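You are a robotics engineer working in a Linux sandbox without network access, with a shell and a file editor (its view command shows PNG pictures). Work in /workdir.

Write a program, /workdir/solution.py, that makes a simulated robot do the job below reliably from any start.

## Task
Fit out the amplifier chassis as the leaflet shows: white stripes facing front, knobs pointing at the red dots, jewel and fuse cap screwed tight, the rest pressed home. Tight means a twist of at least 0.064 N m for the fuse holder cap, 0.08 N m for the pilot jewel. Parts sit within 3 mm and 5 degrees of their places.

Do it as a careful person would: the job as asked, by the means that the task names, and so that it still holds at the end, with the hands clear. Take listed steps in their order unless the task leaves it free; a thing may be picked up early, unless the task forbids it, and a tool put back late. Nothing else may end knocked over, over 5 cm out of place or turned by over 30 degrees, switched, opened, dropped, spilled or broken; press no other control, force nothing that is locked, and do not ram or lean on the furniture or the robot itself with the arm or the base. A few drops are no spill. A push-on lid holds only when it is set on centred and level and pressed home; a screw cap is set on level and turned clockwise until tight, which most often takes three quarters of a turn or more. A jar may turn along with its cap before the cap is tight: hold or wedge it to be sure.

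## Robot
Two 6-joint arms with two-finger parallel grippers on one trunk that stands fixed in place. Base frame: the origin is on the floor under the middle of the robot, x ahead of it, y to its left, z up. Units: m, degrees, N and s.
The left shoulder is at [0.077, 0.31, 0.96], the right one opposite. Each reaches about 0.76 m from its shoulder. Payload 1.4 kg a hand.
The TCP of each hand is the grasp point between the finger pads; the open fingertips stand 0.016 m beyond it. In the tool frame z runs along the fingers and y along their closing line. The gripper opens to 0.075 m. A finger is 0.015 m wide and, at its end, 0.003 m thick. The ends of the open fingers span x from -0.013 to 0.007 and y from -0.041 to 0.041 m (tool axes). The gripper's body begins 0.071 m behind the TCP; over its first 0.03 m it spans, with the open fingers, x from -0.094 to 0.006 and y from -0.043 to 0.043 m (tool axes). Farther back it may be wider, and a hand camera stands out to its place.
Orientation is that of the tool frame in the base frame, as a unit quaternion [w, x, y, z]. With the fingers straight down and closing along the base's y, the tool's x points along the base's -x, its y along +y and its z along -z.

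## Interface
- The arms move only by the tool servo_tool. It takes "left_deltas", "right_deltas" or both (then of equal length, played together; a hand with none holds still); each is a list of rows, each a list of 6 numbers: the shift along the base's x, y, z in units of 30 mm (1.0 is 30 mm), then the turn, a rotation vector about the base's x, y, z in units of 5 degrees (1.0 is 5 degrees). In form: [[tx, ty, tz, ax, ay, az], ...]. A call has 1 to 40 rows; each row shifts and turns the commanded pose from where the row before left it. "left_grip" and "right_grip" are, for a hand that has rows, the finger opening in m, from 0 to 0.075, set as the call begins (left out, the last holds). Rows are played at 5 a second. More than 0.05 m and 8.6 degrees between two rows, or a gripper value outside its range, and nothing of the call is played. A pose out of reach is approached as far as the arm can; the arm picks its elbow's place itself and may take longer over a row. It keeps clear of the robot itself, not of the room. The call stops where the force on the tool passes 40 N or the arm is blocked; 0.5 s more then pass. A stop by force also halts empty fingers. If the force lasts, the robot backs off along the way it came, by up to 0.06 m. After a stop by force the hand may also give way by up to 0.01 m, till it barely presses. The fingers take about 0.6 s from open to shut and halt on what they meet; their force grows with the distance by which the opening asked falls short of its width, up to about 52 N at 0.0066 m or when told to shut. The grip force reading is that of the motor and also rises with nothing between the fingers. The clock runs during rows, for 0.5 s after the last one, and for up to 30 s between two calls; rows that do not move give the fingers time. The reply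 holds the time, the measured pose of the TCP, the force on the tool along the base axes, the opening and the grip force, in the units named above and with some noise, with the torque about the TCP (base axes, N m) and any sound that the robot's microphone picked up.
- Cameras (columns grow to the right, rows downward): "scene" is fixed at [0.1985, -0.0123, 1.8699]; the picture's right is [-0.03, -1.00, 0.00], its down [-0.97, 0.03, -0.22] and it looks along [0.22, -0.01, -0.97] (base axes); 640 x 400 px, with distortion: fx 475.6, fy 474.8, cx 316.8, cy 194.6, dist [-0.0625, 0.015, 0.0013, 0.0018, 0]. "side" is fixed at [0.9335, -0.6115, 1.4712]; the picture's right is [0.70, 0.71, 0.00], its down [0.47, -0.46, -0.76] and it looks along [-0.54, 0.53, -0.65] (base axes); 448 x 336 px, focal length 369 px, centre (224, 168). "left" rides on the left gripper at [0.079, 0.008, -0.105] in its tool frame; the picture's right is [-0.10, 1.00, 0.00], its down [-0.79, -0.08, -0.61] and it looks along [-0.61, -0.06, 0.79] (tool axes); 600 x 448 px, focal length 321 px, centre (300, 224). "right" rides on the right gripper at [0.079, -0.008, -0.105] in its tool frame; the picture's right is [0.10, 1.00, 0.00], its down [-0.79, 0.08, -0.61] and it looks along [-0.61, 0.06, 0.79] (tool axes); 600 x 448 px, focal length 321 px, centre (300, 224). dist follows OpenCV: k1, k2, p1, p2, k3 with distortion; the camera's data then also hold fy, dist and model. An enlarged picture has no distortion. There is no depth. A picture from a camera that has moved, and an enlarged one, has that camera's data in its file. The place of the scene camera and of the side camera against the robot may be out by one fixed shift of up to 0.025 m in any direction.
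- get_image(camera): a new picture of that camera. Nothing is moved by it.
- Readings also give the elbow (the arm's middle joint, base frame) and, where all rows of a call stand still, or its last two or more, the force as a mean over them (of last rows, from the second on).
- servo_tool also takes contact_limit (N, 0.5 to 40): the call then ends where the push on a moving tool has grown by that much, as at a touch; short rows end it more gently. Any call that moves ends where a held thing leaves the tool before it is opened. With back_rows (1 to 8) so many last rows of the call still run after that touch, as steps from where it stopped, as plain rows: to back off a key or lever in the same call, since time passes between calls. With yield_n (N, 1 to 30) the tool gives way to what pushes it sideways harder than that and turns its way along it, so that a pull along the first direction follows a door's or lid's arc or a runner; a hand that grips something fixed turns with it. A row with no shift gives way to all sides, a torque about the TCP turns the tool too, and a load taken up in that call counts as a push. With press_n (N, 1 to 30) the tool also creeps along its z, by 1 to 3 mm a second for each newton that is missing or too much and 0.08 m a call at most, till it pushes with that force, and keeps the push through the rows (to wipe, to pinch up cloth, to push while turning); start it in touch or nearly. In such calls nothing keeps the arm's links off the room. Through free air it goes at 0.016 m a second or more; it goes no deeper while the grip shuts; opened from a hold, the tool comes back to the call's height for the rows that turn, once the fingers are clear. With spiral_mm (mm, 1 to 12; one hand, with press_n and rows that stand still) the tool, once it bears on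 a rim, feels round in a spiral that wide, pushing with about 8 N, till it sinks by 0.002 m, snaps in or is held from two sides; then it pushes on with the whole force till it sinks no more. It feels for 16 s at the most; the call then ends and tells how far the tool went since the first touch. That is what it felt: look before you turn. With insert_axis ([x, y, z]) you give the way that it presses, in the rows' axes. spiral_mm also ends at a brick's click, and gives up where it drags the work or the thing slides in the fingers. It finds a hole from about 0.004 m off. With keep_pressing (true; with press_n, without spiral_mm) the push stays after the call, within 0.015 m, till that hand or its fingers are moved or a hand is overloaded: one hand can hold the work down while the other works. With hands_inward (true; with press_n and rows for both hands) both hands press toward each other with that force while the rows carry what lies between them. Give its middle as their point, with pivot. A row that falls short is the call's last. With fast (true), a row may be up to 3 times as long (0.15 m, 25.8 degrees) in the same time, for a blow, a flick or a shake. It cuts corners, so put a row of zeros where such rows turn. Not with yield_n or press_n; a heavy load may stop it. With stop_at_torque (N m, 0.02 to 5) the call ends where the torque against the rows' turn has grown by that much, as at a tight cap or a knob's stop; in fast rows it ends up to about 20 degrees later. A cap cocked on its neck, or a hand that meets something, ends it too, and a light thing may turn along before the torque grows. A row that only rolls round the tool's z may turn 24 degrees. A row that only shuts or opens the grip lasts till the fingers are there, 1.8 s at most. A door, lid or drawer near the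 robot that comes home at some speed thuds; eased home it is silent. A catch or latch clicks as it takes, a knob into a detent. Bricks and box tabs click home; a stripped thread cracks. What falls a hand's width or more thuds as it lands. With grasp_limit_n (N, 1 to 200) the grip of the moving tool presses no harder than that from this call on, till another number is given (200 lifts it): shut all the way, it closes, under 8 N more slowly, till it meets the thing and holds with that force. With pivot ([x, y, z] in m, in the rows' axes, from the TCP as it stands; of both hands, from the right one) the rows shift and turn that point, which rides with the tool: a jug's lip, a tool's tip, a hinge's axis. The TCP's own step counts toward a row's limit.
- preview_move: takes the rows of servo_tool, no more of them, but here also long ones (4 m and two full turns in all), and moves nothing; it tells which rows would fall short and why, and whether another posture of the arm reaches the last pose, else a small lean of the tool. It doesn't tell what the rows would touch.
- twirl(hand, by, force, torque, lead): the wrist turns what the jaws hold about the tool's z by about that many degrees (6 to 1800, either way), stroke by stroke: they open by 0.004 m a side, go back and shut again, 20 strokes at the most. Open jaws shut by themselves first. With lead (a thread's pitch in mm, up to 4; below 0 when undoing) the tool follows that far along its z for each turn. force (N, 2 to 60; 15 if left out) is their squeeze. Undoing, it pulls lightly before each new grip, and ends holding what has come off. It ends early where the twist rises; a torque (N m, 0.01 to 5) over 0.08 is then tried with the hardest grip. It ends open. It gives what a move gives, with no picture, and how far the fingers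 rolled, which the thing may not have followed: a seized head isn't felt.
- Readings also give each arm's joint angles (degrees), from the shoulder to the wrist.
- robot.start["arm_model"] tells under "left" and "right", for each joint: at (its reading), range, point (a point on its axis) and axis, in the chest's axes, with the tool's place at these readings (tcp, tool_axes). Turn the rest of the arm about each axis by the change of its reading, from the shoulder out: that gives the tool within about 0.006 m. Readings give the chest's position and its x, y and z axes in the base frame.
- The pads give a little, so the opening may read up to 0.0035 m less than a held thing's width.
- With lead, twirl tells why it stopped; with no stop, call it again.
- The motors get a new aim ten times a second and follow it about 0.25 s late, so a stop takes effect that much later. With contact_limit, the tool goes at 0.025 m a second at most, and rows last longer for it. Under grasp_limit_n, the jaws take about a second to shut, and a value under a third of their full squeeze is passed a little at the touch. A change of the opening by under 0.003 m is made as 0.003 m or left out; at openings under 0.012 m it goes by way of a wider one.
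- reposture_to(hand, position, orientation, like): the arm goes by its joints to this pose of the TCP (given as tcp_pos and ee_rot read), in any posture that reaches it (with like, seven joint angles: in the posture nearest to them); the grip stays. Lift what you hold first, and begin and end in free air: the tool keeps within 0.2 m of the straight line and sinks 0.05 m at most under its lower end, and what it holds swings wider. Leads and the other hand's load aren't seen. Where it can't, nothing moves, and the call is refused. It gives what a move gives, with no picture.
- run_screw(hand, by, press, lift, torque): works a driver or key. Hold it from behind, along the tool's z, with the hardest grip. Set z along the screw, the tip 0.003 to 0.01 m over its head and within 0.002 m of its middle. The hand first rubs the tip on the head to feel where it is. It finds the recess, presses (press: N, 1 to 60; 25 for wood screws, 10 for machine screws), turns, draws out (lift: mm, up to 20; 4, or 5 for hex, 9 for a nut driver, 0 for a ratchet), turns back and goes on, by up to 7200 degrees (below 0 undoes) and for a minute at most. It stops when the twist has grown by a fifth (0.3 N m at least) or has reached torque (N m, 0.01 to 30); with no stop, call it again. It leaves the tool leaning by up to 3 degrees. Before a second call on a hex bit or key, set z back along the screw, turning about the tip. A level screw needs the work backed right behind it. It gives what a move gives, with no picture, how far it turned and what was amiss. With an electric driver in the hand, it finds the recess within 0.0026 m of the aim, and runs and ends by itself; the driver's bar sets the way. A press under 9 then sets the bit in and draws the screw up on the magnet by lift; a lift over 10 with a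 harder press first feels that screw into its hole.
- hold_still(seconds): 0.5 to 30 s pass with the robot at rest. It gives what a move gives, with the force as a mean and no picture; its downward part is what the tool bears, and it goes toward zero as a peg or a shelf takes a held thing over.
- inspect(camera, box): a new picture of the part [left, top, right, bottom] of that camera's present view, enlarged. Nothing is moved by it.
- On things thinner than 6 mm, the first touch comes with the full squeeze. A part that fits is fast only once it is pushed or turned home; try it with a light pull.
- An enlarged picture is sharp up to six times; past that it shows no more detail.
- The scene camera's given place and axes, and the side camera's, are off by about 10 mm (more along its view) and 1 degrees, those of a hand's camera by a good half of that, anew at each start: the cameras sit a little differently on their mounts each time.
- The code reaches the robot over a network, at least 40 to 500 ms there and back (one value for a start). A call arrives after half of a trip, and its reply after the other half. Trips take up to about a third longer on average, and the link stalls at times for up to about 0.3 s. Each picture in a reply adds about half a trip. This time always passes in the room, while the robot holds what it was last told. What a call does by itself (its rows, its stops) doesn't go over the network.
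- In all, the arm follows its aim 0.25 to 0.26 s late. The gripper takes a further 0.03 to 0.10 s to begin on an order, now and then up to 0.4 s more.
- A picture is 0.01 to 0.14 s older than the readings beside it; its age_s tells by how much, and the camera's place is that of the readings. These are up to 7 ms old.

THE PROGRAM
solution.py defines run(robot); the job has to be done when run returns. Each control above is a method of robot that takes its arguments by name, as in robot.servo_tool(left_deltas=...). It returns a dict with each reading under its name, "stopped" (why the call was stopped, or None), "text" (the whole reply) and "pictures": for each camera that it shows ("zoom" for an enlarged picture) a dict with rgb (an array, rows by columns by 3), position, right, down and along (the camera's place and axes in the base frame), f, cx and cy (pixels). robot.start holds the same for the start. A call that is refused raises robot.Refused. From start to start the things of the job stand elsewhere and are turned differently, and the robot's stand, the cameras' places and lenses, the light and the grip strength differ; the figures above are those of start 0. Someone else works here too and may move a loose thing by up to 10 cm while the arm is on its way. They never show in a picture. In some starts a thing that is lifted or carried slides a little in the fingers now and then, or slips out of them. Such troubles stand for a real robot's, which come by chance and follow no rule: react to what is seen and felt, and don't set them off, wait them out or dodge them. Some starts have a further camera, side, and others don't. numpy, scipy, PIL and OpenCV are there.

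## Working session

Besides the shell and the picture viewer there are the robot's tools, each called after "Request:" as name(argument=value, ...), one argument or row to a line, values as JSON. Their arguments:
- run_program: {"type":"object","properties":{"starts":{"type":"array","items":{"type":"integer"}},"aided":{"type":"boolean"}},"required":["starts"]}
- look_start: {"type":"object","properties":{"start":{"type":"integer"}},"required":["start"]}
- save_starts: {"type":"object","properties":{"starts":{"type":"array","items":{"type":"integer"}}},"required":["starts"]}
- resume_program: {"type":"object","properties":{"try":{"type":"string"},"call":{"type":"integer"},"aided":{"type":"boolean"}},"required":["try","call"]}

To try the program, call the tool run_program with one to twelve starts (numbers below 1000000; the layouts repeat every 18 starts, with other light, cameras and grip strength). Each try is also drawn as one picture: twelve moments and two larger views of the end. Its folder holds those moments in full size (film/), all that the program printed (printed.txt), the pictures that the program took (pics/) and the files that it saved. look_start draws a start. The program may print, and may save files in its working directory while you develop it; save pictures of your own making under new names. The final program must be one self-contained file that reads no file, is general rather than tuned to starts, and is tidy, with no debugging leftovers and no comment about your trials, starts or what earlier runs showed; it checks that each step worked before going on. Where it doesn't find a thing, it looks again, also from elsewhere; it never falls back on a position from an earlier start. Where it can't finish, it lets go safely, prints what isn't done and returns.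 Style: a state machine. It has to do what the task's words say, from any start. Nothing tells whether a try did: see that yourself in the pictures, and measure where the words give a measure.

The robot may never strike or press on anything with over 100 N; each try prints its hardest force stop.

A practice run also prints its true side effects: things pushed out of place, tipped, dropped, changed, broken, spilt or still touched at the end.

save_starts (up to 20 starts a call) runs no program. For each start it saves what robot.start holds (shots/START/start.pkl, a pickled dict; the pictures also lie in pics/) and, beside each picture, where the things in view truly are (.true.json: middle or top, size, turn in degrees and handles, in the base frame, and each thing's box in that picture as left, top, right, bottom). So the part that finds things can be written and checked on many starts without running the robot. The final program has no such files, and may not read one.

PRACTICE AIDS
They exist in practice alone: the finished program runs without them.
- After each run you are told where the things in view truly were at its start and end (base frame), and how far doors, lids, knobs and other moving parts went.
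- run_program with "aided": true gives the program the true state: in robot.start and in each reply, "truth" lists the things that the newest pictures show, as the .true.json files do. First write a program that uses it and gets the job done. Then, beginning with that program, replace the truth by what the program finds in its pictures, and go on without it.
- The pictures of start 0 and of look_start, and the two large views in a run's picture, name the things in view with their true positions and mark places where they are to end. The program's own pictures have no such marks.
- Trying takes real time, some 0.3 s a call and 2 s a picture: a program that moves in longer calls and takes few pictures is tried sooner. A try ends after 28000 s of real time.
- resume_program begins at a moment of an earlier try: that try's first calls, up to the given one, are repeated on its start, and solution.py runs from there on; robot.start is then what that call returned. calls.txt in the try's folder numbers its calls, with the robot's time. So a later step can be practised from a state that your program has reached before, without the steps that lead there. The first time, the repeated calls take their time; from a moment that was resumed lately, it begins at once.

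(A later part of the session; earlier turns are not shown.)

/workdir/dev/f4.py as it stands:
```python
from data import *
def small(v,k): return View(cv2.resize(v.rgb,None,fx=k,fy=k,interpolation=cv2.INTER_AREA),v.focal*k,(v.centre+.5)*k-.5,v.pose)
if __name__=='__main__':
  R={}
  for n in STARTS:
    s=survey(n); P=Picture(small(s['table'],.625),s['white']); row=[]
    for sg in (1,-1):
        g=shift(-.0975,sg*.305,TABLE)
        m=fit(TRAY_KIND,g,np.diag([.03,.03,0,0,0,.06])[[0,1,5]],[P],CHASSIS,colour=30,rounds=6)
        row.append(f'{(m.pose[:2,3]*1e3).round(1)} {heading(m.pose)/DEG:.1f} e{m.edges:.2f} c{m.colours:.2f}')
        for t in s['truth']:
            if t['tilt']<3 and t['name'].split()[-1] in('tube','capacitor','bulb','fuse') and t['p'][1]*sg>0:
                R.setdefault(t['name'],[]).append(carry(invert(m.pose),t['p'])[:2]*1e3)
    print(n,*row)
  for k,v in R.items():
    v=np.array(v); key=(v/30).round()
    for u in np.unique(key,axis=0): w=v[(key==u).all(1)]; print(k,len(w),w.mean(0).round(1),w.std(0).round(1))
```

```bash
cd /workdir; cat src/30_room.py src/40_parts.py
```

```text
# ---------------------------------------------------------------------------------------------
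# What stands in the arms' way
# ---------------------------------------------------------------------------------------------

TABLE, TRAY = -58 * MM, -42 * MM


@dataclass
class Solid:
    """A box, widened all round its own z by a radius; a cylinder is such a box without width."""
    pose: np.ndarray
    half: np.ndarray
    radius: float = 0.0

    @classmethod
    def box(cls, low, high, pose=np.eye(4)):
        low, high = np.array(low) * MM, np.array(high) * MM
        return cls(pose @ shift(*(low + high) / 2), (high - low) / 2)

    @classmethod
    def cylinder(cls, pose, radius, foot, top):
        return cls(pose @ shift(z=(foot + top) / 2), np.array([0, 0, (top - foot) / 2]), radius)

    def moved(self, motion):
        return Solid(motion @ self.pose, self.half, self.radius)

    def distance(self, points):
        x, y, z = np.moveaxis(np.abs((points - self.pose[:3, 3]) @ self.pose[:3, :3]) - self.half, -1, 0)
        side = np.hypot(np.maximum(x, 0), np.maximum(y, 0)) + np.minimum(np.maximum(x, y), 0) - self.radius
        return np.hypot(np.maximum(side, 0), np.maximum(z, 0)) + np.minimum(np.maximum(side, z), 0)

    def corners(self, margin=0.0):
        signs = np.array([(x, y, z) for x in (-1, 1) for y in (-1, 1) for z in (-1, 1)])
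        rim = (self.radius + margin) * np.c_[np.cos(np.arange(12) * 30 * DEG), np.sin(np.arange(12) * 30 * DEG), np.zeros(12)]
        return carry(self.pose, ((signs * (self.half + (0, 0, margin)))[:, None] + rim).reshape(-1, 3))

    def top(self):
        return carry(self.pose, self.half * [(1, 1, 1), (1, -1, 1), (-1, -1, 1), (-1, 1, 1)])

    def bounds(self):
        axes = np.abs(self.pose[:3, :3])
        reach = axes @ self.half + self.radius * np.hypot(axes[:, 0], axes[:, 1])
        return self.pose[:3, 3] - reach, self.pose[:3, 3] + reach


def clearance(balls, solids, horizon=.02):
    """The least distance, up to the horizon, between each set of balls (x, y, z, radius) and the solids."""
    flat = balls.reshape(-1, 4)
    least = np.full(len(flat), float(horizon))
    if len(flat):
        low, high = (flat[:, :3] - flat[:, 3:] - horizon).T.copy(), (flat[:, :3] + flat[:, 3:] + horizon).T.copy()
        lowest, highest = low.min(1), high.max(1)
        for solid in solids:
            start, end = solid.bounds()
            if (lowest < end).all() and (highest > start).all():
                near = np.flatnonzero((low[2] < end[2]) & (low[1] < end[1]) & (high[1] > start[1])
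                                      & (low[0] < end[0]) & (high[0] > start[0]))
                least[near] = np.minimum(least[near], solid.distance(flat[near, :3]) - flat[near, 3])
    return least.reshape(balls.shape[:-1]).min(-1, initial=horizon)


def carry_balls(poses, balls):
    centres = carry(poses, balls[..., :3])
    return np.concatenate([centres, np.broadcast_to(balls[..., 3:], centres.shape[:-1] + (1,))], -1)


# Balls that fill a finger (y from its pad outwards) and the rest of the hand, in the tool's frame.
FINGER = MM * np.array([(x, radius, z, radius) for z, radius, row in [
    (14.5, 1.5, (5.5, 1, -3.5)), (11, 2, (5, -7)), (7, 2.5, (4.5, -3, -10)), (-1, 3.5, (3.5, -7, -17)),
    (-11, 5, (2, -12, -25)), (-23, 7, (0, -17, -34)), (-38, 11, (-4, -26, -48)), (-55, 14, (-7, -32, -57, -82)),
] for x in row])
KNUCKLES = MM * np.array([(x, y, -73, 19) for x in (-9, -34, -59, -83) for y in (-26, 0, 26)])
BODY = np.vstack([KNUCKLES, MM * np.array([
    (-44, 0, -105, 35), (-44, 0, -135, 35), (-44, 0, -166, 44), (5, 0, -122, 15), (30, 0, -125, 15),
    (56, 0, -128, 15), (88, 0, -128, 26), (80, 0, -112, 21)])])
FINGERTIP = 16 * MM


def finger_balls(opening):
    finger = FINGER + np.multiply.outer(opening, [(0, .5, 0, 0)])
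    return np.concatenate([finger, finger * (1, -1, 1, 1)], -2)


def arm_balls(base, q):
    """Balls along the upper arm, the forearm and the wrist."""
    _, upper, fore, pitch, *_ = link_frames(q)
    rows = [(upper, (.09, .18), .06), (fore, (0, .06, .12, .18), .055), (pitch, (0, .06), .05)]
    return np.concatenate([carry_balls(base @ link, np.array([(0, 0, z, radius) for z in heights]))
                           for link, heights, radius in rows], -2)


# The chassis: where its sockets are, how high they stand and how wide they are.
OCTAL_SOCKETS = [(60, 50), (60, -12), (60, -74), (-12, 125)]
NOVAL_SOCKETS = [(-2, 20), (-2, -43), (-2, -106)]
SHAFTS = [(-62, -12), (-62, -74), (-62, -136)]
PILOT, FUSE_HOLDER = (-62, 75), (-68, 150)
TABLE_TOP = Solid.box((-275, -700, -200), (250, 700, -58))
PLATE = Solid.box((-100, -180, -58), (100, 180, 0))
LEAFLET = Solid.box((0, -215, 0), (100, 215, 400), shift(.128, 0, TABLE) @ turn(1, 15 * DEG))
FITTINGS = [Solid.box((27, 93, 0), (97, 173, 62)), Solid.box((33, -174, 0), (91, -117, 50))] + [
    Solid.cylinder(shift(x * MM, y * MM), radius * MM, 0, height * MM) for places, radius, height in [
        (OCTAL_SOCKETS, 17, 12.5), (NOVAL_SOCKETS, 11.2, 9), (SHAFTS, 4, 14), ([PILOT], 8, 10), ([FUSE_HOLDER], 7, 10),
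    ] for x, y in places]
CHASSIS = [TABLE_TOP, PLATE, LEAFLET] + FITTINGS
# The beam that carries the arms, in the robot's frame, with the room that the robot keeps from it.
BEAM = Solid.box((-100, -430, 760), (180, 430, 875))


# ---------------------------------------------------------------------------------------------
# The parts: what they look like. A part's frame has its origin in the middle of its foot and z
# along its axis; its stripe faces -x, and a knob points along x.
# ---------------------------------------------------------------------------------------------

# Colours against that of the top plate, as logarithms: brightness, red over green and green over
# blue, each with its spread; last, the share of the pixels that show the surroundings instead.
MATERIALS = {
    "table": ((-.27, .15, .25), (.11, .04, .05), 0),
    "shaded table": ((-.55, .19, .32), (.22, .05, .06), 0),
    "tray": ((-.35, -.16, -.16), (.11, .04, .035), .1),
    "shaded tray": ((-.6, -.18, -.16), (.2, .04, .04), 0),
    "plate": ((-.1, 0, .01), (.18, .025, .03), 0),
    "black": ((-1.45, -.02, -.02), (.35, .1, .1), .1),
    "brown": ((-.9, .46, .28), (.35, .11, .13), .1),
    "blue": ((-.9, -.45, -.56), (.3, .14, .15), .1),
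    "red": ((-.95, 1.2, -.07), (.3, .35, .07), .1),
    "wine": ((-1.15, .72, -.04), (.35, .2, .07), .1),
    "glossy wine": ((-.7, .45, -.04), (.55, .35, .07), .2),
    "white": ((-.03, 0, -.04), (.2, .035, .04), .1),
    "silver": ((-.1, -.01, -.04), (.3, .06, .08), .3),
    "chrome": ((-.7, .06, .05), (.5, .1, .14), .4),
    "anode": ((-.95, .03, .02), (.35, .05, .06), .15),
    "glass": ((-1, .08, .12), (.35, .1, .14), .4),
}
GROUND = {"table": .3, "shaded table": .2, "tray": .2, "shaded tray": .15}
NAMES = list(MATERIALS)
CIRCLE = np.exp(2j * np.pi * np.arange(32) / 32)


def polygon(half, step=3.0):
    """Points round a polygon, as complex numbers, from the corners of its left half."""
    corners = [complex(x, y) for x, y in half] + [complex(x, -y) for x, y in reversed(half)]
    return np.concatenate([np.linspace(a, b, int(np.ceil(abs(b - a) / step)), endpoint=False)
                           for a, b in zip(corners, corners[1:] + corners[:1])])


def loft(*rows, section=CIRCLE, step=3.0):
    """Faces and edges of a body; each row (height, radius, material) in millimetres ends one band.

    A face is its middle, its normal times its area, and its material. An edge is its middle, its
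    span, the normals on its two sides, whether it always shows, and its material.
    """
    rings, materials, seams = [(rows[0][0], 0)], [], []
    for z, radius, material in [*rows, (rows[-1][0], 0, rows[-1][2])]:
        count = int(np.ceil(np.hypot(z - rings[-1][0], radius - rings[-1][1]) / step))
        rings += list(np.linspace(rings[-1], (z, radius), count + 1)[1:])
        materials += [NAMES.index(material.rstrip("|"))] * count
        seams += [material] * count
    heights, radii = np.array(rings).T[..., None]
    here = MM * np.stack(np.broadcast_arrays(radii * section.real, radii * section.imag, heights), -1)
    beside = np.roll(here, -1, 1)
    areas = np.cross(beside[1:] - here[:-1], here[1:] - beside[:-1]) / 2
    normals = unit(areas)
    materials = np.broadcast_to(np.array(materials)[:, None, None], areas.shape[:2] + (1,))
    faces = np.concatenate([(here[1:] + here[:-1] + beside[1:] + beside[:-1]) / 4, areas, materials], -1)
    edges = []
    seams = (np.array(seams[1:]) != np.array(seams[:-1]))[:, None, None]
    for start, end, one, other, seam, material in [
            (here[:-1], here[1:], normals, np.roll(normals, 1, 1), False, materials),
            (here[1:-1], beside[1:-1], normals[1:], normals[:-1], seams, materials[1:])]:
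        sharp = seam | ((one * other).sum(-1, keepdims=True) < .8)
        edges.append(np.concatenate([(start + end) / 2, end - start, one, other, sharp, material], -1).reshape(-1, 14))
    edges = np.vstack(edges)
    return faces.reshape(-1, 7), edges[edges[:, 13] != NAMES.index("anode")]


def disc(z, radius):
    """A thin mica disc in a tube: only its rim shows."""
    return np.zeros((0, 7)), loft((z, radius, "white"), (z + .1, 0, "white"), step=99)[1]


class Kind:
    """A kind of part, in millimetres.

    `bodies` are what it looks like, `bulk` and `opaque` cylinders (foot, top, radius) that it fills and
    that can't be seen through, `mark` its most telling material and where that is, and `holds` the
    heights at which it can be gripped, with its width there.
    """

    def __init__(self, name, bodies, bulk, opaque, mark, holds):
        self.name, self.mark, self.holds = name, mark, MM * np.array(holds)
        self.faces, self.edges = (np.vstack(arrays) for arrays in zip(*bodies))
        self.length, self.radius = MM * bulk[-1][1], MM * max(radius for *_, radius in bulk)
        self.bulk, self.opaque = ([Solid.cylinder(np.eye(4), MM * radius, MM * foot, MM * top) for foot, top, radius in rows]
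                                  for rows in (bulk, opaque))
        self.profile = MM * np.array([(z, radius) for foot, top, radius in bulk
                                      for z in np.linspace(foot, top, 2 + int(top - foot) // 4)])

    def solids(self, pose):
        return [solid.moved(pose) for solid in self.bulk]

    @property
    def balls(self):
        """Balls that fill the part."""
        heights = np.linspace(.6 * self.radius, self.length - .6 * self.radius, 1 + int(self.length / self.radius))
        return np.array([(0, 0, z, 1.15 * self.radius) for z in heights])

    def middle(self, pose):
        return carry(pose, (0, 0, self.length / 2))

    def flipped(self, pose):
        return pose @ shift(z=self.length) @ turn(1, np.pi)


RECTIFIER = Kind("rectifier tube", [
    loft((0, 4.2, "black"), (11, 4.2, "black"), (11, 15.8, "brown"), (33, 15.8, "brown"), (33, 14.3, "brown"),
         (47, 18.4, "glass"), (93, 18.4, "glass"), (102.5, 15, "chrome"), (107.5, 8, "chrome"), (109, 0, "chrome")),
    loft((46, 8, "anode"), (88, 8, "anode")), disc(45, 15.5), disc(89.3, 15.5),
], [(0, 11, 4.2), (11, 43, 16), (43, 99, 18.5), (99, 109, 13)], [(11, 33, 15.8), (46, 88, 7), (93, 102, 15)], ("brown", 22),
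    [(22, 31.6), (58, 36.8), (70, 36.8), (83, 36.8)])
POWER = Kind("power tube", [
    loft((0, 4.2, "black"), (11, 4.2, "black"), (11, 15.8, "black"), (33, 15.8, "black"), (33, 14.2, "black"),
         (73.5, 14.2, "glass"), (83.5, 11.5, "chrome"), (88, 6, "chrome"), (89, 0, "chrome")),
    loft((46, 6.5, "anode"), (69, 6.5, "anode")), disc(45, 12), disc(69.7, 12),
], [(0, 11, 4.2), (11, 33, 16), (33, 80, 14.3), (80, 89, 10)], [(11, 33, 15.8), (46, 69, 6), (73.5, 83, 12)], ("black", 22),
    [(23, 31.6), (48, 28.4), (57, 28.4), (66, 28.4)])
PREAMP = Kind("preamp tube", [
    loft((7, 8.5, "glass"), (9, 10.3, "glass"), (45, 10.3, "glass"), (51, 8, "chrome"), (54.3, 1.5, "chrome"),
         (57, 1.2, "glass")),
    loft((19.5, 4.8, "anode"), (37.5, 4.8, "anode")), disc(18.7, 8.5), disc(38.3, 8.5),
], [(0, 7, 4), (7, 50, 10.4), (50, 57, 4)], [(19.5, 37.5, 4.5), (45, 51, 8.5)], ("anode", 28.5),
    [(20, 20.6), (29, 20.6), (38, 20.6)])
SHIELD = Kind("tube shield", [
    loft((.2, 12, "anode"), (0, 13.4, "silver"), (8, 13.4, "silver"), (11, 13.4, "silver|"), (60.5, 13.4, "silver"),
         (62, 13.2, "silver|"), (62, 5, "silver"), (62, 0, "chrome")),
], [(0, 62, 13.5)], [(0, 62, 13.4)], ("silver", 31), [(12, 26.8), (26, 26.8), (40, 26.8), (52, 26.8)])
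CAPACITOR = Kind("can capacitor", [
    loft((0, 4.2, "black"), (10, 4.2, "black"), (10, 17.4, "blue"), (77.8, 17.4, "blue"), (80, 15.7, "blue"),
         (80, 13.5, "blue"), (80, 0, "white")),
], [(0, 10, 4.2), (10, 80, 17.5)], [(10, 79, 17.2)], ("blue", 45), [(36, 34.8), (52, 34.8), (68, 34.8)])
BULB = Kind("pilot bulb", [
    loft((0, 4.5, "chrome"), (9, 4.5, "chrome"), (9, 6, "white"), (20, 6, "white"), (24, 4.4, "white"), (26, 1.5, "white")),
], [(0, 9, 4.5), (9, 26, 6)], [(9, 22, 5.5)], ("white", 18), [(15, 12), (17.5, 12), (20, 12)])
FUSE = Kind("mains fuse", [
    loft((0, 3.1, "chrome"), (6, 3.1, "chrome"), (26.5, 3.1, "glass"), (32, 3.1, "chrome")),
], [(0, 32, 3.1)], [(26, 32, 3)], ("chrome", 29), [(16, 6.2), (23, 6.2), (26.5, 6.2), (29.5, 6.2)])
CAP = Kind("fuse holder cap", [
    loft((0, 9.7, "black"), (18.7, 9.7, "black"), (20, 8.6, "black")),
], [(0, 20, 9.5)], [(0, 19, 9.3)], ("black", 10), [(10, 19), (14, 19)])
JEWEL = Kind("pilot jewel", [
    loft((.2, 9, "black"), (0, 11.8, "chrome"), (12, 11.8, "chrome"), (12, 10.3, "chrome"), (24, 10.3, "red"),
         (29.5, 7.7, "red"), (31.5, 4, "red"), (32, 0, "red")),
], [(0, 12, 12), (12, 32, 10.3)], [(0, 12, 11.8), (12, 26, 9.5)], ("red", 21), [(8, 23.6), (11, 23.6), (20, 20.6)])
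KNOB = Kind("pointer knob", [
    loft((0, 3, "black"), (0, 10.5, "wine"), (4, 10.5, "wine"), (4, 7, "wine"), (10.5, 7, "wine")),
    loft((5, 1, "wine"), (17.4, 1, "wine"), (17.4, 0, "glossy wine"), section=polygon([(18.7, .8), (0, 5.9), (-13.8, 4.7)])),
    loft((17.6, 1, "white"), (17.7, 1, "white"), section=polygon([(18.7, .85), (1, .85)])),
], [(0, 6.5, 10.5), (6.5, 18, 7)], [(0, 4, 10.5), (4, 10, 6.5), (10, 17, 4)], ("wine", 11), [(12, 14), (14, 14), (16, 14)])
TRAY_KIND = Kind("tray", [loft((15.9, 1, "tray"), (16, 1, "tray"), section=polygon([(137.5, 92.5), (-137.5, 92.5)], 8), step=.1)],
                 [(0, 16, 1)], [], ("tray", 16), [])

# The heights between which a part's white stripe runs, and how far that is from its axis.
STRIPES = {RECTIFIER: (15, 30, 16.4), POWER: (15, 30, 16.4), CAPACITOR: (18, 68, 18)}
STRIPE_WIDTH = 4 * MM
THREADED = (CAP, JEWEL)
KEYED = (*STRIPES, KNOB)
SMALL = (BULB, FUSE, CAP, JEWEL, KNOB)
# The length of a knob's pointer, how far its middle is from the axis, and how far a knob on its side is tilted.
POINTER_LENGTH, POINTER_MIDDLE, KNOB_TILT = 33 * MM, 2.45 * MM, 108 * DEG
KINDS = {kind.name: kind for kind in (CAPACITOR, RECTIFIER, POWER, SHIELD, JEWEL, KNOB, PREAMP, CAP, BULB, FUSE)}  #DEV
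```

```bash
cd /workdir; cat src/45_sight.py; cat dev/f7.py
```

```text
# ---------------------------------------------------------------------------------------------
# Finding parts in pictures
# ---------------------------------------------------------------------------------------------

def hidden(points, eye, solids, balls=()):
    """Which of the points the solids or the balls hide from the eye."""
    rays = unit(eye - points)
    probes = points[:, None] + rays[:, None] * 1.5 * MM * 1.18 ** np.arange(30)[:, None]
    blocked = clearance(np.concatenate([probes, 0 * probes[..., :1]], -1), solids, 0) < -.4 * MM
    if len(balls):
        toward = balls[:, :3] - points[:, None]
        ahead = np.clip((toward * rays[:, None]).sum(-1), 0, length(eye - points)[:, None] - .04)
        blocked |= (length(toward - ahead[..., None] * rays[:, None]) < balls[:, 3] + 1.5 * MM).any(1)
    return blocked


class Picture:
    """A view, prepared for matching: its edges, and the odds of each material against the bare ground."""

    def __init__(self, view, white, balls=()):
        self.view, self.balls, self.maps = view, balls, {}
        self.white = white  #DEV
        self.shown = cv2.erode(view.rgb.any(-1).astype(np.uint8), np.ones((5, 5), np.uint8)).astype(np.float32)
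        logs = np.log(cv2.GaussianBlur(view.rgb.astype(np.float32), (0, 0), .8) / np.float32(white) + .05)
        self.colours = logs @ np.float32([[1 / 3, 1, 0], [1 / 3, -1, 1], [1 / 3, 0, -1]])
        slopes = cv2.Sobel(self.colours, -1, 1, 0, scale=1 / 8) + 1j * cv2.Sobel(self.colours, -1, 0, 1, scale=1 / 8)
        doubled = (slopes ** 2).sum(-1)
        doubled *= self.shown / (np.abs(doubled) + np.float32(.03 ** 2))
        self.edges = np.dstack([doubled.real, doubled.imag])
        plate = np.full_like(self.shown, .01)
        view.paint(plate, PLATE.top(), .6)
        self.ground = sum(share * self.density(name) for name, share in GROUND.items()) + plate * self.density("plate") + .05

    def density(self, name):
        mean, spread, _ = map(np.float32, MATERIALS[name])
        return (1 + (((self.colours - mean) / spread) ** 2).sum(-1) / 6) ** -4.5 / np.float32(14 * spread.prod())

    def edge_map(self, blur):
        if blur not in self.maps:
            sharp = cv2.GaussianBlur(self.edges, (0, 0), blur)
            self.maps[blur] = (sharp - cv2.GaussianBlur(sharp, (0, 0), 2.5 * blur)) * (1 + .6 * blur)
        return self.maps[blur]

    def odds(self, name):
        if name not in self.maps:
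            share = MATERIALS[name][2]
            self.maps[name] = np.clip(np.log(share + (1 - share) * self.density(name) / self.ground), -2, 2) * self.shown / 2
        return self.maps[name]

    def read(self, image, points):
        pixels = self.view.project(points).astype(np.float32)
        return cv2.remap(image, pixels, None, cv2.INTER_LINEAR)


class Look:
    """What a picture should show of a part near some pose: stretches of edge and patches of material."""

    def __init__(self, picture, kind, pose, solids=None, patches=150):
        self.picture, view = picture, picture.view
        eye = carry(invert(pose), view.eye)
        self.scale = view.focal / max(view.depth(kind.middle(pose)), .03)

        areas = np.maximum((kind.faces[:, 3:6] * unit(eye - kind.faces[:, :3])).sum(1), 0)
        chosen = np.searchsorted(np.cumsum(areas), (np.arange(patches) + .5) * areas.sum() / patches)
        faces = kind.faces[chosen]
        rays = unit(eye - kind.edges[:, :3])
        one, other = (kind.edges[:, 6:9] * rays).sum(1) > 0, (kind.edges[:, 9:12] * rays).sum(1) > 0
        edges = kind.edges[(one != other) | (one & (kind.edges[:, 12] > 0))]

        points = np.vstack([faces[:, :3], edges[:, :3]])
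        outer = ~hidden(points, eye, kind.opaque)
        placed = carry(pose, points)
        pixels = view.project(placed)
        seen = outer & view.shows(pixels, 2) & (picture.read(picture.shown, placed[None])[0] > .9)
        if solids is not None:
            seen[seen] = ~hidden(placed[seen], view.eye, solids, picture.balls)
        self.share = seen[:patches].sum() / max(outer[:patches].sum(), 1)
        faces, self.patch = faces[seen[:patches]], areas.sum() / patches
        normals, rays = unit(faces[:, 3:6]), unit(eye - faces[:, :3])
        mirrors_ground = (2 * (normals * rays).sum(1)[:, None] * normals - rays) @ pose[2, :3] < 0
        self.faces = faces[~mirrors_ground | (faces[:, 6] != NAMES.index("silver"))]
        edges = edges[seen[patches:]]
        spans = (view.project(carry(pose, edges[:, :3] + edges[:, 3:6])) - pixels[patches:][seen[patches:]]) @ (1, 1j)
        weights = -spans ** 2 / np.maximum(np.abs(spans), 1e-6) / self.scale
        self.points, self.weights = edges[:, :3], np.c_[weights.real, weights.imag]
        self.span, self.area = np.abs(weights).sum(), len(faces) * self.patch

    def edge_support(self, poses, blur):
        """The length of the part's edges that the picture bears out, at each of these poses."""
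        if not len(self.points):
            return np.zeros(len(poses))
        image = self.picture.edge_map(2 ** int(np.clip(np.log2(blur * self.scale) + .5, 0, 3)))
        return np.einsum("nmk,mk->n", self.picture.read(image, carry(poses, self.points)), self.weights)

    def colour_support(self, poses):
        """The area of the part that has the right colours, less that which has wrong ones."""
        support = np.zeros(len(poses))
        for material in np.unique(self.faces[:, 6]):
            points = carry(poses, self.faces[self.faces[:, 6] == material, :3])
            support += self.picture.read(self.picture.odds(NAMES[int(material)]), points).sum(1)
        return support * self.patch


@dataclass
class Match:
    """A fitted pose, with how well edges and colours agree (up to about 1) and how much was in sight."""
    pose: np.ndarray
    score: float
    edges: float
    colours: float
    share: float


def fit(kind, guess, spread, pictures, solids=(), rest=None, colour=100.0, rounds=4):
    """The pose near the guess that suits the pictures best.

    Each row of `spread` is a shift and a turn about the part's middle by which the guess may be off.
    `rest`, if given, lowers poses onto what lies under them.
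    """
    random = np.random.default_rng(0)
    spread, middle = np.asarray(spread, float), shift(z=kind.length / 2)
    mean, root = np.zeros(len(spread)), np.eye(len(spread))

    def poses(draws):
        moved = advance(guess @ middle, draws @ spread) @ invert(middle)
        return rest(moved) if rest else moved

    for stage in range(rounds):
        looks = [Look(picture, kind, poses(mean[None])[0], solids) for picture in pictures]
        for _ in range(3):
            draws = mean + np.vstack([0 * mean, random.normal(size=(150 if stage else 600, len(mean))) @ root])
            tried = poses(draws)
            blur = .3 * np.sqrt(carry(tried, [(0, 0, 0), (0, 0, kind.length)])[..., :2].var(0).sum() / 4)
            scores = sum(look.edge_support(tried, blur) + colour * look.colour_support(tried) for look in looks)
            scores -= 2 * MM * (draws ** 2).sum(1) + (2.5 * kind.middle(tried)[:, 2] if rest else 0)
            best = draws[np.argsort(-scores)[:20]]
            mean = best[:3].mean(0)
            root = np.linalg.cholesky(.8 * (best - mean).T @ (best - mean) / len(best) + .2 * root.T @ root).T
    return judge(kind, poses(mean[None])[0], pictures, solids, colour)


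def judge(kind, pose, pictures, solids=(), colour=100.0, blur=.3 * MM):
    looks = [Look(picture, kind, pose, solids) for picture in pictures]
    edges = sum(look.edge_support(pose[None], blur)[0] for look in looks)
    colours = sum(look.colour_support(pose[None])[0] for look in looks)
    return Match(pose, edges + colour * colours, edges / max(sum(look.span for look in looks), 1e-6),
                 colours / max(sum(look.area for look in looks), 1e-9), max(look.share for look in looks))


def upright(pose):
    return abs(pose[2, 2]) > .9


def level(points, floors):
    """The height of what lies under each point: the table or one of these boxes."""
    heights = np.full(points.shape[:-1], TABLE)
    for floor in floors:
        over = (np.abs((points - floor.pose[:3, 3]) @ floor.pose[:3, :2]) < floor.half[:2] - 1.5 * MM).all(-1)
        heights[over] = np.maximum(heights[over], floor.pose[2, 3] + floor.half[2])
    return heights


def lowered(kind, poses, floors):
    """The poses, lowered or raised till the part touches what lies under it."""
    axis = poses[..., None, None, :3, 2]
    across = unit(np.cross(axis, (1e-6, 0, 1)))
    angles = np.array([-50, -25, 0, 25, 50])[:, None] * DEG
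    under = np.cos(angles) * np.cross(axis, across) + np.sin(angles) * across
    points = poses[..., None, None, :3, 3] + axis * kind.profile[:, None, :1] + under * kind.profile[:, None, 1:]
    return shift(z=(level(points, floors) - points[..., 2]).max((-1, -2))) @ poses


def freedom(kind, pose, distance, angle):
    """The ways in which a resting part may be off a pose, for `fit`."""
    rows = [(distance, 0, 0, 0, 0, 0), (0, distance, 0, 0, 0, 0)]
    if not upright(pose):
        rows.append((0, 0, 0, *unit(np.cross(pose[:3, 2], UP)) * angle * (1.3 if kind is SHIELD else .2)))
    if not upright(pose) or kind is KNOB:
        rows.append((0, 0, 0, 0, 0, angle))
    return rows


def rough_scores(kind, poses, picture, bare):
    """Colour support of many poses at once, where the mask `bare` is set, regardless of what hides what."""
    areas = length(kind.faces[:, 3:6])
    faces = kind.faces[np.searchsorted(np.cumsum(areas), (np.arange(144) + .5) * areas.sum() / 144)]
    rays = unit(carry(invert(poses), picture.view.eye))
    scores = np.zeros(len(poses))
    for material in np.unique(faces[:, 6]):
        own = faces[faces[:, 6] == material]
        odds = picture.read(cv2.blur(picture.odds(NAMES[int(material)]) * bare, (3, 3)), carry(poses, own[:, :3]))
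        scores += (odds * np.maximum(rays @ unit(own[:, 3:6]).T, 0)).sum(1)
    return scores


def stances(kind, step=15):
    """The ways in which a part can come to rest, at all headings that make a difference."""
    yaws = turn(2, np.arange(0, 360, step) * DEG)
    if kind is KNOB:
        return np.concatenate(yaws @ turn(0, [0, KNOB_TILT, -KNOB_TILT, np.pi])[:, None])
    return np.concatenate([yaws[:1], yaws @ turn(1, 90 * DEG)])


def candidates(kind, picture, bare, floors):
    """Resting poses of a part that the picture suggests, the likeliest first."""
    view, (material, height) = picture.view, kind.mark
    scale = view.focal / view.depth(view.on_level(view.size / 2, TABLE))
    marks = cv2.GaussianBlur(np.maximum(picture.odds(material), 0) * bare, (0, 0), .5 * kind.radius * scale)
    step = max(1, round(.3 * kind.radius * scale))
    coarse = marks[::step, ::step]
    order = np.argsort(-coarse.ravel())[:320]
    pixels = step * np.c_[order % coarse.shape[1], order // coarse.shape[1]][coarse.ravel()[order] > .08]
    if not len(pixels):
        return
    poses = []
    for stance in stances(kind):
        rise = max(stance[2, 2] * height * MM, kind.radius)
        ground = level(view.on_level(pixels, TRAY + rise), floors)
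        spots = view.on_level(pixels, ground[:, None] + rise)
        poses.append(shift(*spots.T) @ stance @ shift(z=-height * MM))
    poses = np.concatenate(poses)
    poses = poses[np.argsort(-rough_scores(kind, poses, picture, bare))[:4000]]
    middles = kind.middle(poses)
    while len(poses):
        yield poses[0]
        turned = (np.abs(poses[:, :3, 2] @ poses[0, :3, 2]) < .7) & (kind is not KNOB)
        others = turned | (length(middles - middles[0]) > max(kind.length / 2, 1.5 * kind.radius))
        poses, middles = poses[others], middles[others]


def fit_resting(kind, guess, pictures, solids, floors):
    """Fits a part that stands or lies on something, trying it also the other ways round."""
    def rest(poses):
        return lowered(kind, poses, floors)

    def fitted(pose):
        return fit(kind, pose, freedom(kind, pose, 4 * MM, 10 * DEG), pictures, solids, rest)

    matches = [fitted(guess)]
    if kind is KNOB:
        poses = rest(shift(*kind.middle(matches[0].pose)) @ stances(kind, 20) @ shift(z=-kind.length / 2))
        for alike in np.split(poses, 4):
            matches.append(fitted(max(alike, key=lambda pose: judge(kind, pose, pictures, solids, blur=MM).score)))
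    elif kind is SHIELD or (kind in (PREAMP, FUSE, CAP) and not upright(guess)):
        matches.append(fitted(kind.flipped(matches[0].pose)))
    matches.sort(key=lambda match: -match.score)
    return matches[kind is SHIELD and wrong_way_round(matches[0].pose, pictures, solids)]


def wall(pose, eye, radius, heights, angles):
    """A grid of points on the wall of a part, at angles from where that faces the eye; and those angles in its frame."""
    x, y, _ = carry(invert(pose), eye)
    angles = np.arctan2(y, x) + angles
    points = np.broadcast_arrays(radius * np.cos(angles), radius * np.sin(angles), heights[:, None])
    return carry(pose, np.stack(points, -1)), angles


def wrong_way_round(pose, pictures, solids):
    """Whether the bead that runs round a shield near its open end shows at the other end instead."""
    evidence = 0
    for picture in pictures:
        view = picture.view
        points = wall(pose, view.eye, SHIELD.radius, np.linspace(0, SHIELD.length, 125), np.linspace(-50, 50, 21) * DEG)[0]
        grey = np.log(picture.read(cv2.GaussianBlur(view.rgb.mean(-1, np.float32), (0, 0), .7), points) + 10)
        ripples = np.abs(grey[:-6] + grey[6:] - 2 * grey[3:-3])
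        beads = points[[18, -19]]
        seen = view.shows(view.project(beads), 8) & ~hidden(beads.reshape(-1, 3), view.eye, solids, picture.balls).reshape(2, -1)
        seen = seen.all(0) & (abs(unit(view.eye - SHIELD.middle(pose)) @ pose[:3, 2]) < .93)
        if seen.sum() > 8:
            foot, top = (np.median(rows[11:22, seen].max(0)) + .02 for rows in (ripples, ripples[::-1]))
            evidence += np.log(top / foot)
    trace(f"  bead {-evidence:.1f}") if len(pictures) > 1 else 0  #DEV
    return bool(evidence > .6)


def stripe_turn(kind, pose, picture, solids):
    """The turn about its axis that a part has beyond its pose, going by its white stripe; None if that does not show."""
    foot, top, radius = MM * np.array(STRIPES[kind])
    step = .5 * DEG
    points, angles = wall(pose, picture.view.eye, radius, np.linspace(foot, top, 15), np.arange(-160, 161) * step)
    whiteness = np.median(np.log(picture.read(picture.view.rgb, points).min(-1) + 8.0), 0)
    rise, width = whiteness[10:] - whiteness[:-10], round(STRIPE_WIDTH / radius / step)
    response = np.minimum(rise[:-width], -rise[width:])
    response[hidden(points[7], picture.view.eye, solids, picture.balls)[5 + width // 2:][:len(response)]] = 0
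    places = np.arange(len(response))
    weights = np.maximum(response - .5 * response.max(), 0) * (np.abs(places - np.argmax(response)) < 12)
    trace(f"  stripe {response.max():.2f} at {(np.argmax(response) + 5 + width / 2 - 160) / 2:.1f}")  #DEV
    if response.max() < .4:
        return None
    return wrap(angles[0] + (np.average(places, weights=weights) + 5 + width / 2) * step - np.pi)


from f4 import *
Bn=pickle.load(open('bench.pkl','rb')); ims=[]; lab=[]
for a in sys.argv[1:]:
    n,name=a.split(':'); n=int(n); s=survey(n); best=None
    for nm,pose in Bn[n]['parts']:
        if name in nm and pose is not None:
            k=KINDS[nm]; e=min(length(t['p']-k.middle(pose)) for t in s['truth'] if t['name']==nm)
            if not(k is KNOB and e>.03) and (best is None or e>best[0]): best=(e,k,pose)
    ims.append(tile(s['table'],best[1],best[2],300)); lab.append(a)
mont(ims,6,300,labels=lab)
```

```bash
cd /workdir; cat src/55_bench.py src/58_hold.py
```

```text
# ---------------------------------------------------------------------------------------------
# The bench: where everything is
# ---------------------------------------------------------------------------------------------

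# Where a part's foot is when it stands in a hole of the left or the right tray, in that tray's frame.
TRAY_HOLES = {
    RECTIFIER: [(0, x, y, 5) for x in (94, 14) for y in (-45, 45)],
    POWER: [(0, x, y, 5) for x in (94, 14) for y in (-45, 45)],
    CAPACITOR: [(0, x, y, 6) for x in (94, 14) for y in (-45, 45)],
    PREAMP: [(0, -75.5, y, 10) for y in (-60, 0, 60)],
    FUSE: [(1, -25.4, 60, 5)],
    BULB: [(1, -25.4, -20, 7)],
}
COUNTS = {CAPACITOR: 1, RECTIFIER: 1, POWER: 2, SHIELD: 3, JEWEL: 1, KNOB: 3, PREAMP: 3, CAP: 1, BULB: 1, FUSE: 1}


@dataclass(eq=False)
class Part:
    """One part, with the close pictures that show it where it is and the tool poses that failed to take it.

    It has no pose while it is carried or lost.
    """
    kind: Kind
    pose: np.ndarray = None
    pictures: list = field(default_factory=list)
    failures: list = field(default_factory=list)

    def moved(self, pose):
        self.pose, self.pictures = pose, []


@dataclass(eq=False)
class Socket:
    """Where a part goes, and how high its foot is as it meets the rim, when it may be let go and when it is home.

    It is `fast` once the part has snapped in or has been screwed tight, and `done` once that has been checked.
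    `screwed` is how far the part has been screwed in, and `angle` how far it was last seen turned from its place.
    """
    kind: Kind
    x: float
    y: float
    rim: float
    free: float
    home: float
    part: Part = None
    fast: bool = False
    done: bool = False
    screwed: float = 0.0
    angle: float = 0.0

    def pose(self, height):
        return shift(self.x, self.y, height)

    def holds(self, pose):
        """Whether a part at that pose is in the socket."""
        return upright(pose) and pose[2, 3] < (self.rim + self.free) / 2 and np.hypot(*pose[:2, 3] - (self.x, self.y)) < 3 * MM

    def take(self, part, pose):
        self.part, self.screwed, part.failures = part, 0.0, []
        part.moved(self.pose(self.home + MM) @ turn(2, heading(pose)))


def leaflet():
    """The sockets in the order of the leaflet."""
    steps = [(RECTIFIER, OCTAL_SOCKETS[:1], 12.5, 2, 1), (POWER, OCTAL_SOCKETS[1:3], 12.5, 2, 1),
             (PREAMP, NOVAL_SOCKETS, 9, 3, 2), (SHIELD, NOVAL_SOCKETS, 56, 3, 1),
             (BULB, [PILOT], 10, 2, 1), (FUSE, [FUSE_HOLDER], 10, -4, -12), (CAPACITOR, OCTAL_SOCKETS[3:], 12.5, 2, 1),
             (JEWEL, [PILOT], 10, 7, 4), (CAP, [FUSE_HOLDER], 10, 7, 4), (KNOB, SHAFTS, 13.5, 4, 3)]
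    return [Socket(kind, *MM * np.array([*place, *heights])) for kind, places, *heights in steps for place in places]


def plausible(match):
    """Whether a match is good enough to tell that a part is there."""
    return match.share > .3 and match.edges > .08 and match.edges + .3 * match.colours > .2


def sharp(match):
    """Whether a match is good enough to place a part that is known to be there."""
    return match.share > .15 and match.edges > .11


class Bench:
    def __init__(self):
        self.trays = [shift(-.097, .305 * side, TABLE) for side in SIDES.values()]
        self.parts = [Part(kind) for kind, count in COUNTS.items() for _ in range(count)]
        self.sockets = leaflet()
        self.clutter = []
        self.ghosts = []  # kinds and poses of parts that a closer look did not bear out
        self.first = None  # the first picture from above

    def loose(self, kind=None):
        """The parts, or those of one kind, that are in no socket."""
        seated = [socket.part for socket in self.sockets]
        return [part for part in self.parts if part not in seated and kind in (None, part.kind)]

    @property
    def floors(self):
        return [Solid.box((-137.5, -92.5, 0), (137.5, 92.5, 16), tray) for tray in self.trays] + [PLATE]

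    def part_solids(self, but=None):
        parts = [part for part in self.parts if part is not but and part.pose is not None]
        return [solid for part in parts for solid in part.kind.solids(part.pose)]

    def solids(self, but=None):
        """Everything but one part."""
        return CHASSIS + self.floors[:2] + self.clutter + self.part_solids(but)

    def reframe(self, motion):
        """Takes what is not on the chassis over into another frame."""
        self.trays, self.ghosts = [motion @ tray for tray in self.trays], []
        for part in self.loose():
            part.moved(None if part.pose is None else motion @ part.pose)

    def find_trays(self, picture):
        for index, tray in enumerate(self.trays):
            for reach in (1, 10):
                spread = reach * np.diag([.005, .005, 0, 0, 0, .015])[[0, 1, 5]]
                match = fit(TRAY_KIND, tray, spread, [picture], CHASSIS, colour=30, rounds=6)
                if match.edges > .22:
                    self.trays[index] = match.pose
                    break

    def bare(self, picture):
        """A mask of where the picture shows the table, the trays or the top plate, if not a part still sought."""
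        view = picture.view
        mask = np.zeros(picture.shown.shape, np.float32)
        view.paint(mask, TABLE_TOP.top(), 1)
        for floor in self.floors:
            view.paint(mask, floor.corners(1.5 * MM), 0)
            view.paint(mask, floor.top(), 1)
        labels = [Solid.box((-137, -52, 16), (-118, 52, 16), tray) for tray in self.trays]
        sheets = [LEAFLET.moved(shift(y=y)) for y in (-.035, .035)]
        for solid in FITTINGS + sheets + labels + self.part_solids():
            view.paint(mask, solid.corners(MM), 0)
        for *centre, radius in picture.balls:
            if view.depth(centre) > .05:
                cv2.circle(mask, view.project(centre).astype(int), int(1.2 * radius * view.focal / view.depth(centre)), 0, -1)
        return mask * picture.shown

    def find_clutter(self, picture):
        """Notes whatever else lies on the table, such as the plugs of the test leads, as low boxes."""
        mask = ((picture.ground < .2) & (self.bare(picture) > 0)).astype(np.uint8)
        for floor in self.floors:
            picture.view.paint(mask, floor.corners(8 * MM), 0)
        mask = cv2.morphologyEx(mask, cv2.MORPH_OPEN, np.ones((9, 9), np.uint8))
        self.clutter = []
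        for outline in cv2.findContours(mask, cv2.RETR_EXTERNAL, cv2.CHAIN_APPROX_SIMPLE)[0]:
            points = picture.view.on_level(outline[:, 0], TABLE + 5 * MM)[:, :2]
            middle, size, angle = cv2.minAreaRect(points.astype(np.float32))
            if min(size) < .02:
                self.clutter.append(Solid(shift(*middle, TABLE) @ turn(2, angle * DEG), np.r_[np.array(size) / 2, 9 * MM]))

    def search(self, part, picture, mask=1):
        """The best match in the picture, or where a mask is set, for a part whose pose is not known."""
        kind, solids, mask = part.kind, self.solids(), self.bare(picture) * mask
        guesses = (guess for guess in candidates(kind, picture, mask, self.floors) if self.possible(kind, guess))
        options = [fit_resting(kind, guess, [picture], solids, self.floors) for guess in islice(guesses, 5)]
        holes = [self.trays[tray] @ shift(*MM * np.array(place)) for tray, *place in TRAY_HOLES.get(kind, ())]
        for hole in holes:
            match = judge(kind, hole, [picture], solids, blur=MM)
            if match.share > .3 and match.colours > -.1:
                match = fit(kind, hole, freedom(kind, hole, .5 * MM, 0), [picture], solids, rounds=2)
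                if plausible(match):
                    match.score += .03
                    options = [other for other in options if length(other.pose[:2, 3] - hole[:2, 3]) > .015] + [match]
        self.options = options  #DEV
        options = [match for match in options if plausible(match) and self.possible(kind, match.pose)]
        return max(options, key=lambda match: match.score, default=None)

    def possible(self, kind, pose):
        """Whether there is room for a part at a pose, and a close look has not already found it missing there."""
        ghosts = [kind.middle(ghost) for other, ghost in self.ghosts if other is kind]
        core = carry_balls(pose, kind.balls * (1, 1, 1, .3))
        return (clearance(core, FITTINGS + self.part_solids()) > 0
                and all(length(kind.middle(pose) - ghost) > kind.radius for ghost in ghosts))

    def update(self, picture):
        """Forgets the loose parts that the picture does not show where they were, and seeks all that are lost."""
        for part in self.loose():
            if part.pose is not None:
                match = judge(part.kind, part.pose, [picture], self.solids(part), blur=MM)
                if match.share > .5 and not plausible(match):
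                    trace(f"  gone {part.kind.name} e{match.edges:.2f} c{match.colours:.2f} s{match.share:.2f}")  #DEV
                    part.moved(None)
        self.first = self.first or picture
        changes = cv2.GaussianBlur(picture.colours - self.first.colours, (0, 0), 1.5) * (1, 2, 2)
        changed = cv2.dilate(np.uint8(length(changes) > .17), np.ones((15, 15), np.uint8))
        for part in self.loose():
            if part.pose is None:
                match = self.search(part, picture, changed) or self.search(part, picture)
                part.moved(match and match.pose)
                record("search", part.kind, None, match, [picture])  #DEV

    def refit(self, part, pictures):
        """The match of a loose part near its pose, be it in a hole, on a socket or resting on a floor."""
        kind, pose, solids = part.kind, part.pose, self.solids(part)
        if upright(pose) and abs(lowered(kind, pose, self.floors)[2, 3] - pose[2, 3]) > 3 * MM:
            return fit(kind, pose, freedom(kind, pose, 1.5 * MM, 0), pictures, solids)
        return fit_resting(kind, pose, pictures, solids, self.floors)

    def places(self):
        """A grid of points where a loose part could lie."""
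        points = np.stack(np.meshgrid(np.arange(-.26, .16, .02), np.arange(-.56, .57, .02), 0), -1).reshape(-1, 3)
        points[:, 2] = level(points, self.floors) + .012
        points = points[(points[:, 0] < .125) | (np.abs(points[:, 1]) > .2)]
        return points[clearance(np.c_[points, np.zeros(len(points))][:, None], FITTINGS) > 5 * MM]


# ---------------------------------------------------------------------------------------------
# Handling a part
# ---------------------------------------------------------------------------------------------

STANDOFF = .05
LIFT = .035
HOVER = .021
SCREW_GRIP, SCREW_TORQUE = 30, .11
# A search for a hole: a spiral, wider along the arm, where its joints stick more, and the offsets for each attempt.
SPIRAL = MM * np.pad(np.linspace((2, 1), (5.5, 4.5), 30) * np.sin(np.arange(30)[:, None] * np.pi / 3 + (np.pi / 2, 0)), [(2, 2), (0, 0)])
OFFSETS = .45 * MM * np.sqrt(np.arange(18))[:, None] * np.sin(np.arange(18)[:, None] * 2.4 + (np.pi / 2, 0))
OFFSETS = OFFSETS.reshape(3, 6, 2).swapaxes(0, 1)


@dataclass
class Hold:
    """An arm and the pose of its tool in the frame of a part, which is that wide between the fingers."""
    arm: Arm
    part: Part
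    tool: np.ndarray
    width: float
    slack: np.ndarray = 0.0

    @property
    def pose(self):
        """Where the part is while the arm holds it so."""
        return self.arm.tool @ invert(self.tool)

    @property
    def load(self):
        return carry_balls(invert(self.tool), self.part.kind.balls)

    @property
    def slant(self):
        """The angle between the fingers and the part's axis."""
        return np.arccos(np.clip(-self.tool[2, 2], -1, 1))

    @property
    def gripping(self):
        return self.arm.opening == 0 and -4 * MM < self.arm.width - self.width < 3 * MM

    def centre(self):
        """Takes the part to lie midway between the fingers."""
        inner = invert(self.tool)
        axis, middle = inner[:3, 2], carry(inner, (POINTER_MIDDLE * (self.part.kind is KNOB), 0, 0))
        self.tool = invert(advance(inner, np.r_[0, -middle[1], 0, np.cross(axis, unit(axis * (1, 0, 1)))]))

    def angles(self, poses):
        """The motor angles that hold the part at these poses."""
        return self.arm.model.motor_angles(poses @ self.tool)

    def opening(self, pose, solids):
        """The opening that leaves the fingers as much room from the part at a pose as from what is round it."""
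        margins = np.array([12, 10, 8, 6, 4.5, 3]) * MM
        room = clearance(carry_balls(pose @ self.tool, finger_balls(self.width + margins)), solids)
        return min(self.width + margins[np.argmax(np.minimum(room, margins / 2))], .075)

    def close_in(self, pose, force=200):
        """Brings the open fingers round the part at a pose and shuts them."""
        tool = pose @ self.tool
        self.part.failures.append(tool)
        if self.part.kind is FUSE and not upright(pose):
            tool = shift(z=-2.5 * MM) @ tool  # so thin a part is taken with the fingertips on the ground
        self.arm.approach(tool, tool[:3, 2], (.036, .023, .011, 0))
        if self.arm.settle(tool) < 4 * MM:
            self.arm.grip(0, force)
        trace(f"  grip {self.arm.width / MM:.1f} of {self.width / MM:.1f} off", (gap(tool, self.arm.tool) / np.repeat([MM, DEG], 3)).round(1))  #DEV
        if not self.gripping:
            raise Trouble("the fingers missed the part")
        self.part.failures.pop()

    def lift(self, height):
        """Raises the hand; tells whether the part came along."""
        start = self.arm.tool
        self.arm.glide(shift(z=height) @ start)
        return self.arm.tool[2, 3] > start[2, 3] + 8 * MM and self.gripping

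    def let_go(self, solids):
        if self.arm.opening == 0:
            self.width = max(self.width, self.arm.width + MM)
        self.arm.grip(max(self.opening(self.pose, solids), self.arm.opening))
        self.arm.glide(self.arm.tool @ shift(z=-STANDOFF), .09)

    def bear(self, poses, forces, **options):
        """Leads the part through poses while it bears with these forces on whatever it meets."""
        rows = zip(self.angles(poses), np.broadcast_to(forces, (len(poses), 3)), poses[:, :3, 3])
        aims = [q + self.slack + self.arm.give(q, force, point) for q, force, point in rows]
        self.arm.play(self.arm.steps_through(aims), **options)

    def axes(self, pose):
        """Level directions at a pose: away from the arm's base, and across that."""
        out = unit((pose - self.arm.model.base)[:3, 3] * (1, 1, 0))
        return out, np.cross(UP, out)

    def feel(self, rim, offsets):
        """Rubs the part lightly on the rim of a hole, in a spiral round each offset in turn, till it drops."""
        self.slack = self.arm.approach(rim @ self.tool, -UP, (.013, .007, .0035))
        for offset in offsets:
            places = (offset + SPIRAL) @ np.array(self.axes(rim))
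            self.bear(shift(*places.T) @ rim, np.outer(np.minimum(np.arange(len(places)) * .75, 1.5), -UP))
            off = gap(rim, self.pose)
            trace("    rubbed", (offset / MM).round(1), (off[:3] / MM).round(1))  #DEV
            if off[2] < -2.5 * MM or length(off[:2]) > 4 * MM:
                break

    def sink(self, seat):
        """Wriggles the part down toward its seat, bearing harder where it sticks."""
        across = self.axes(seat)[1]
        for force in (1.5, 4, 8):
            last = np.inf
            while MM < (height := self.pose[2, 3] - seat[2, 3]) < last - .5 * MM:
                last, step = height, np.clip(height / 6, MM, 3 * MM)
                places = (self.pose[:3, 3] + seat[:3, 3] + UP * height) / 2 - np.outer([1, 2, 3], UP * step)
                self.bear(frame(seat[:3, :3], places), np.outer([.4, -.4, 0], across) - UP * force)
                trace(f"    sink {force} N", (self.pose[:3, 3] - seat[:3, 3] * (1, 1, 0)).round(4) / MM)  #DEV

    def swing(self, pose, start, end, force=0.0, **options):
        """Turns the hand about the axis of the part at a pose, from one angle to another, bearing down on it."""
        turns = np.linspace(start, end, int(abs(end - start) / (8 * DEG)) + 2)[1:]
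        self.bear(pose @ turn(2, turns), -UP * force, **options)

    def twist(self, angle):
        """Turns the part in its socket by just that angle."""
        pose, start, end = self.part.pose, 0, angle
        for _ in range(3):
            if abs(end - start) > .6 * DEG:
                self.swing(pose, start, end, 1)
                start, end = end, end + wrap(heading(pose) + angle - heading(self.pose))
                trace(f"    twist left {(end - start) / DEG:.1f}")  #DEV
        self.part.pose = pose @ turn(2, angle)

    def resists(self, pose, stroke):
        """Turns the part on till its twist rises; tells whether it did so at once."""
        try:
            self.swing(pose, 0, stroke, 2, stop_at_torque=SCREW_TORQUE)
        except Stopped as stop:
            trace(f"    stopped at {wrap(heading(self.pose) - heading(pose)) / DEG:.0f}", stop)  #DEV
            return "torque" in str(stop) and abs(wrap(heading(self.pose) - heading(pose))) < 25 * DEG
        return False

    def press(self, forces=(16, 21, 26, 31, 36, 41)):
        """Pushes the part down, harder each time; tells whether it snapped in."""
        q, foot, snaps = self.arm.q, self.pose[:3, 3], self.arm.snaps
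        for force in forces:
            try:
                self.arm.shove(q, force, foot)
            except Stopped as stop:  #DEV
                trace("    stopped", stop)  #DEV
                break  #DEV
            except Stopped:
                break
            trace(f"    pressed z {self.pose[2, 3] / MM:.1f}")  #DEV
            if self.arm.snaps > snaps:
                break
        return self.arm.snaps > snaps

    def stays_put(self):
        """Whether the part stands a light pull; it is set back down in any case."""
        pose, self.slack = self.pose, 0.0
        self.bear(np.array([pose] * 3), UP * 4)
        rise = self.pose[2, 3] - pose[2, 3]
        self.bear(np.array([pose] * 3), -UP * 2)
        trace(f"    pull rise {rise / MM:.1f}")  #DEV
        return rise < 3 * MM and self.gripping
```

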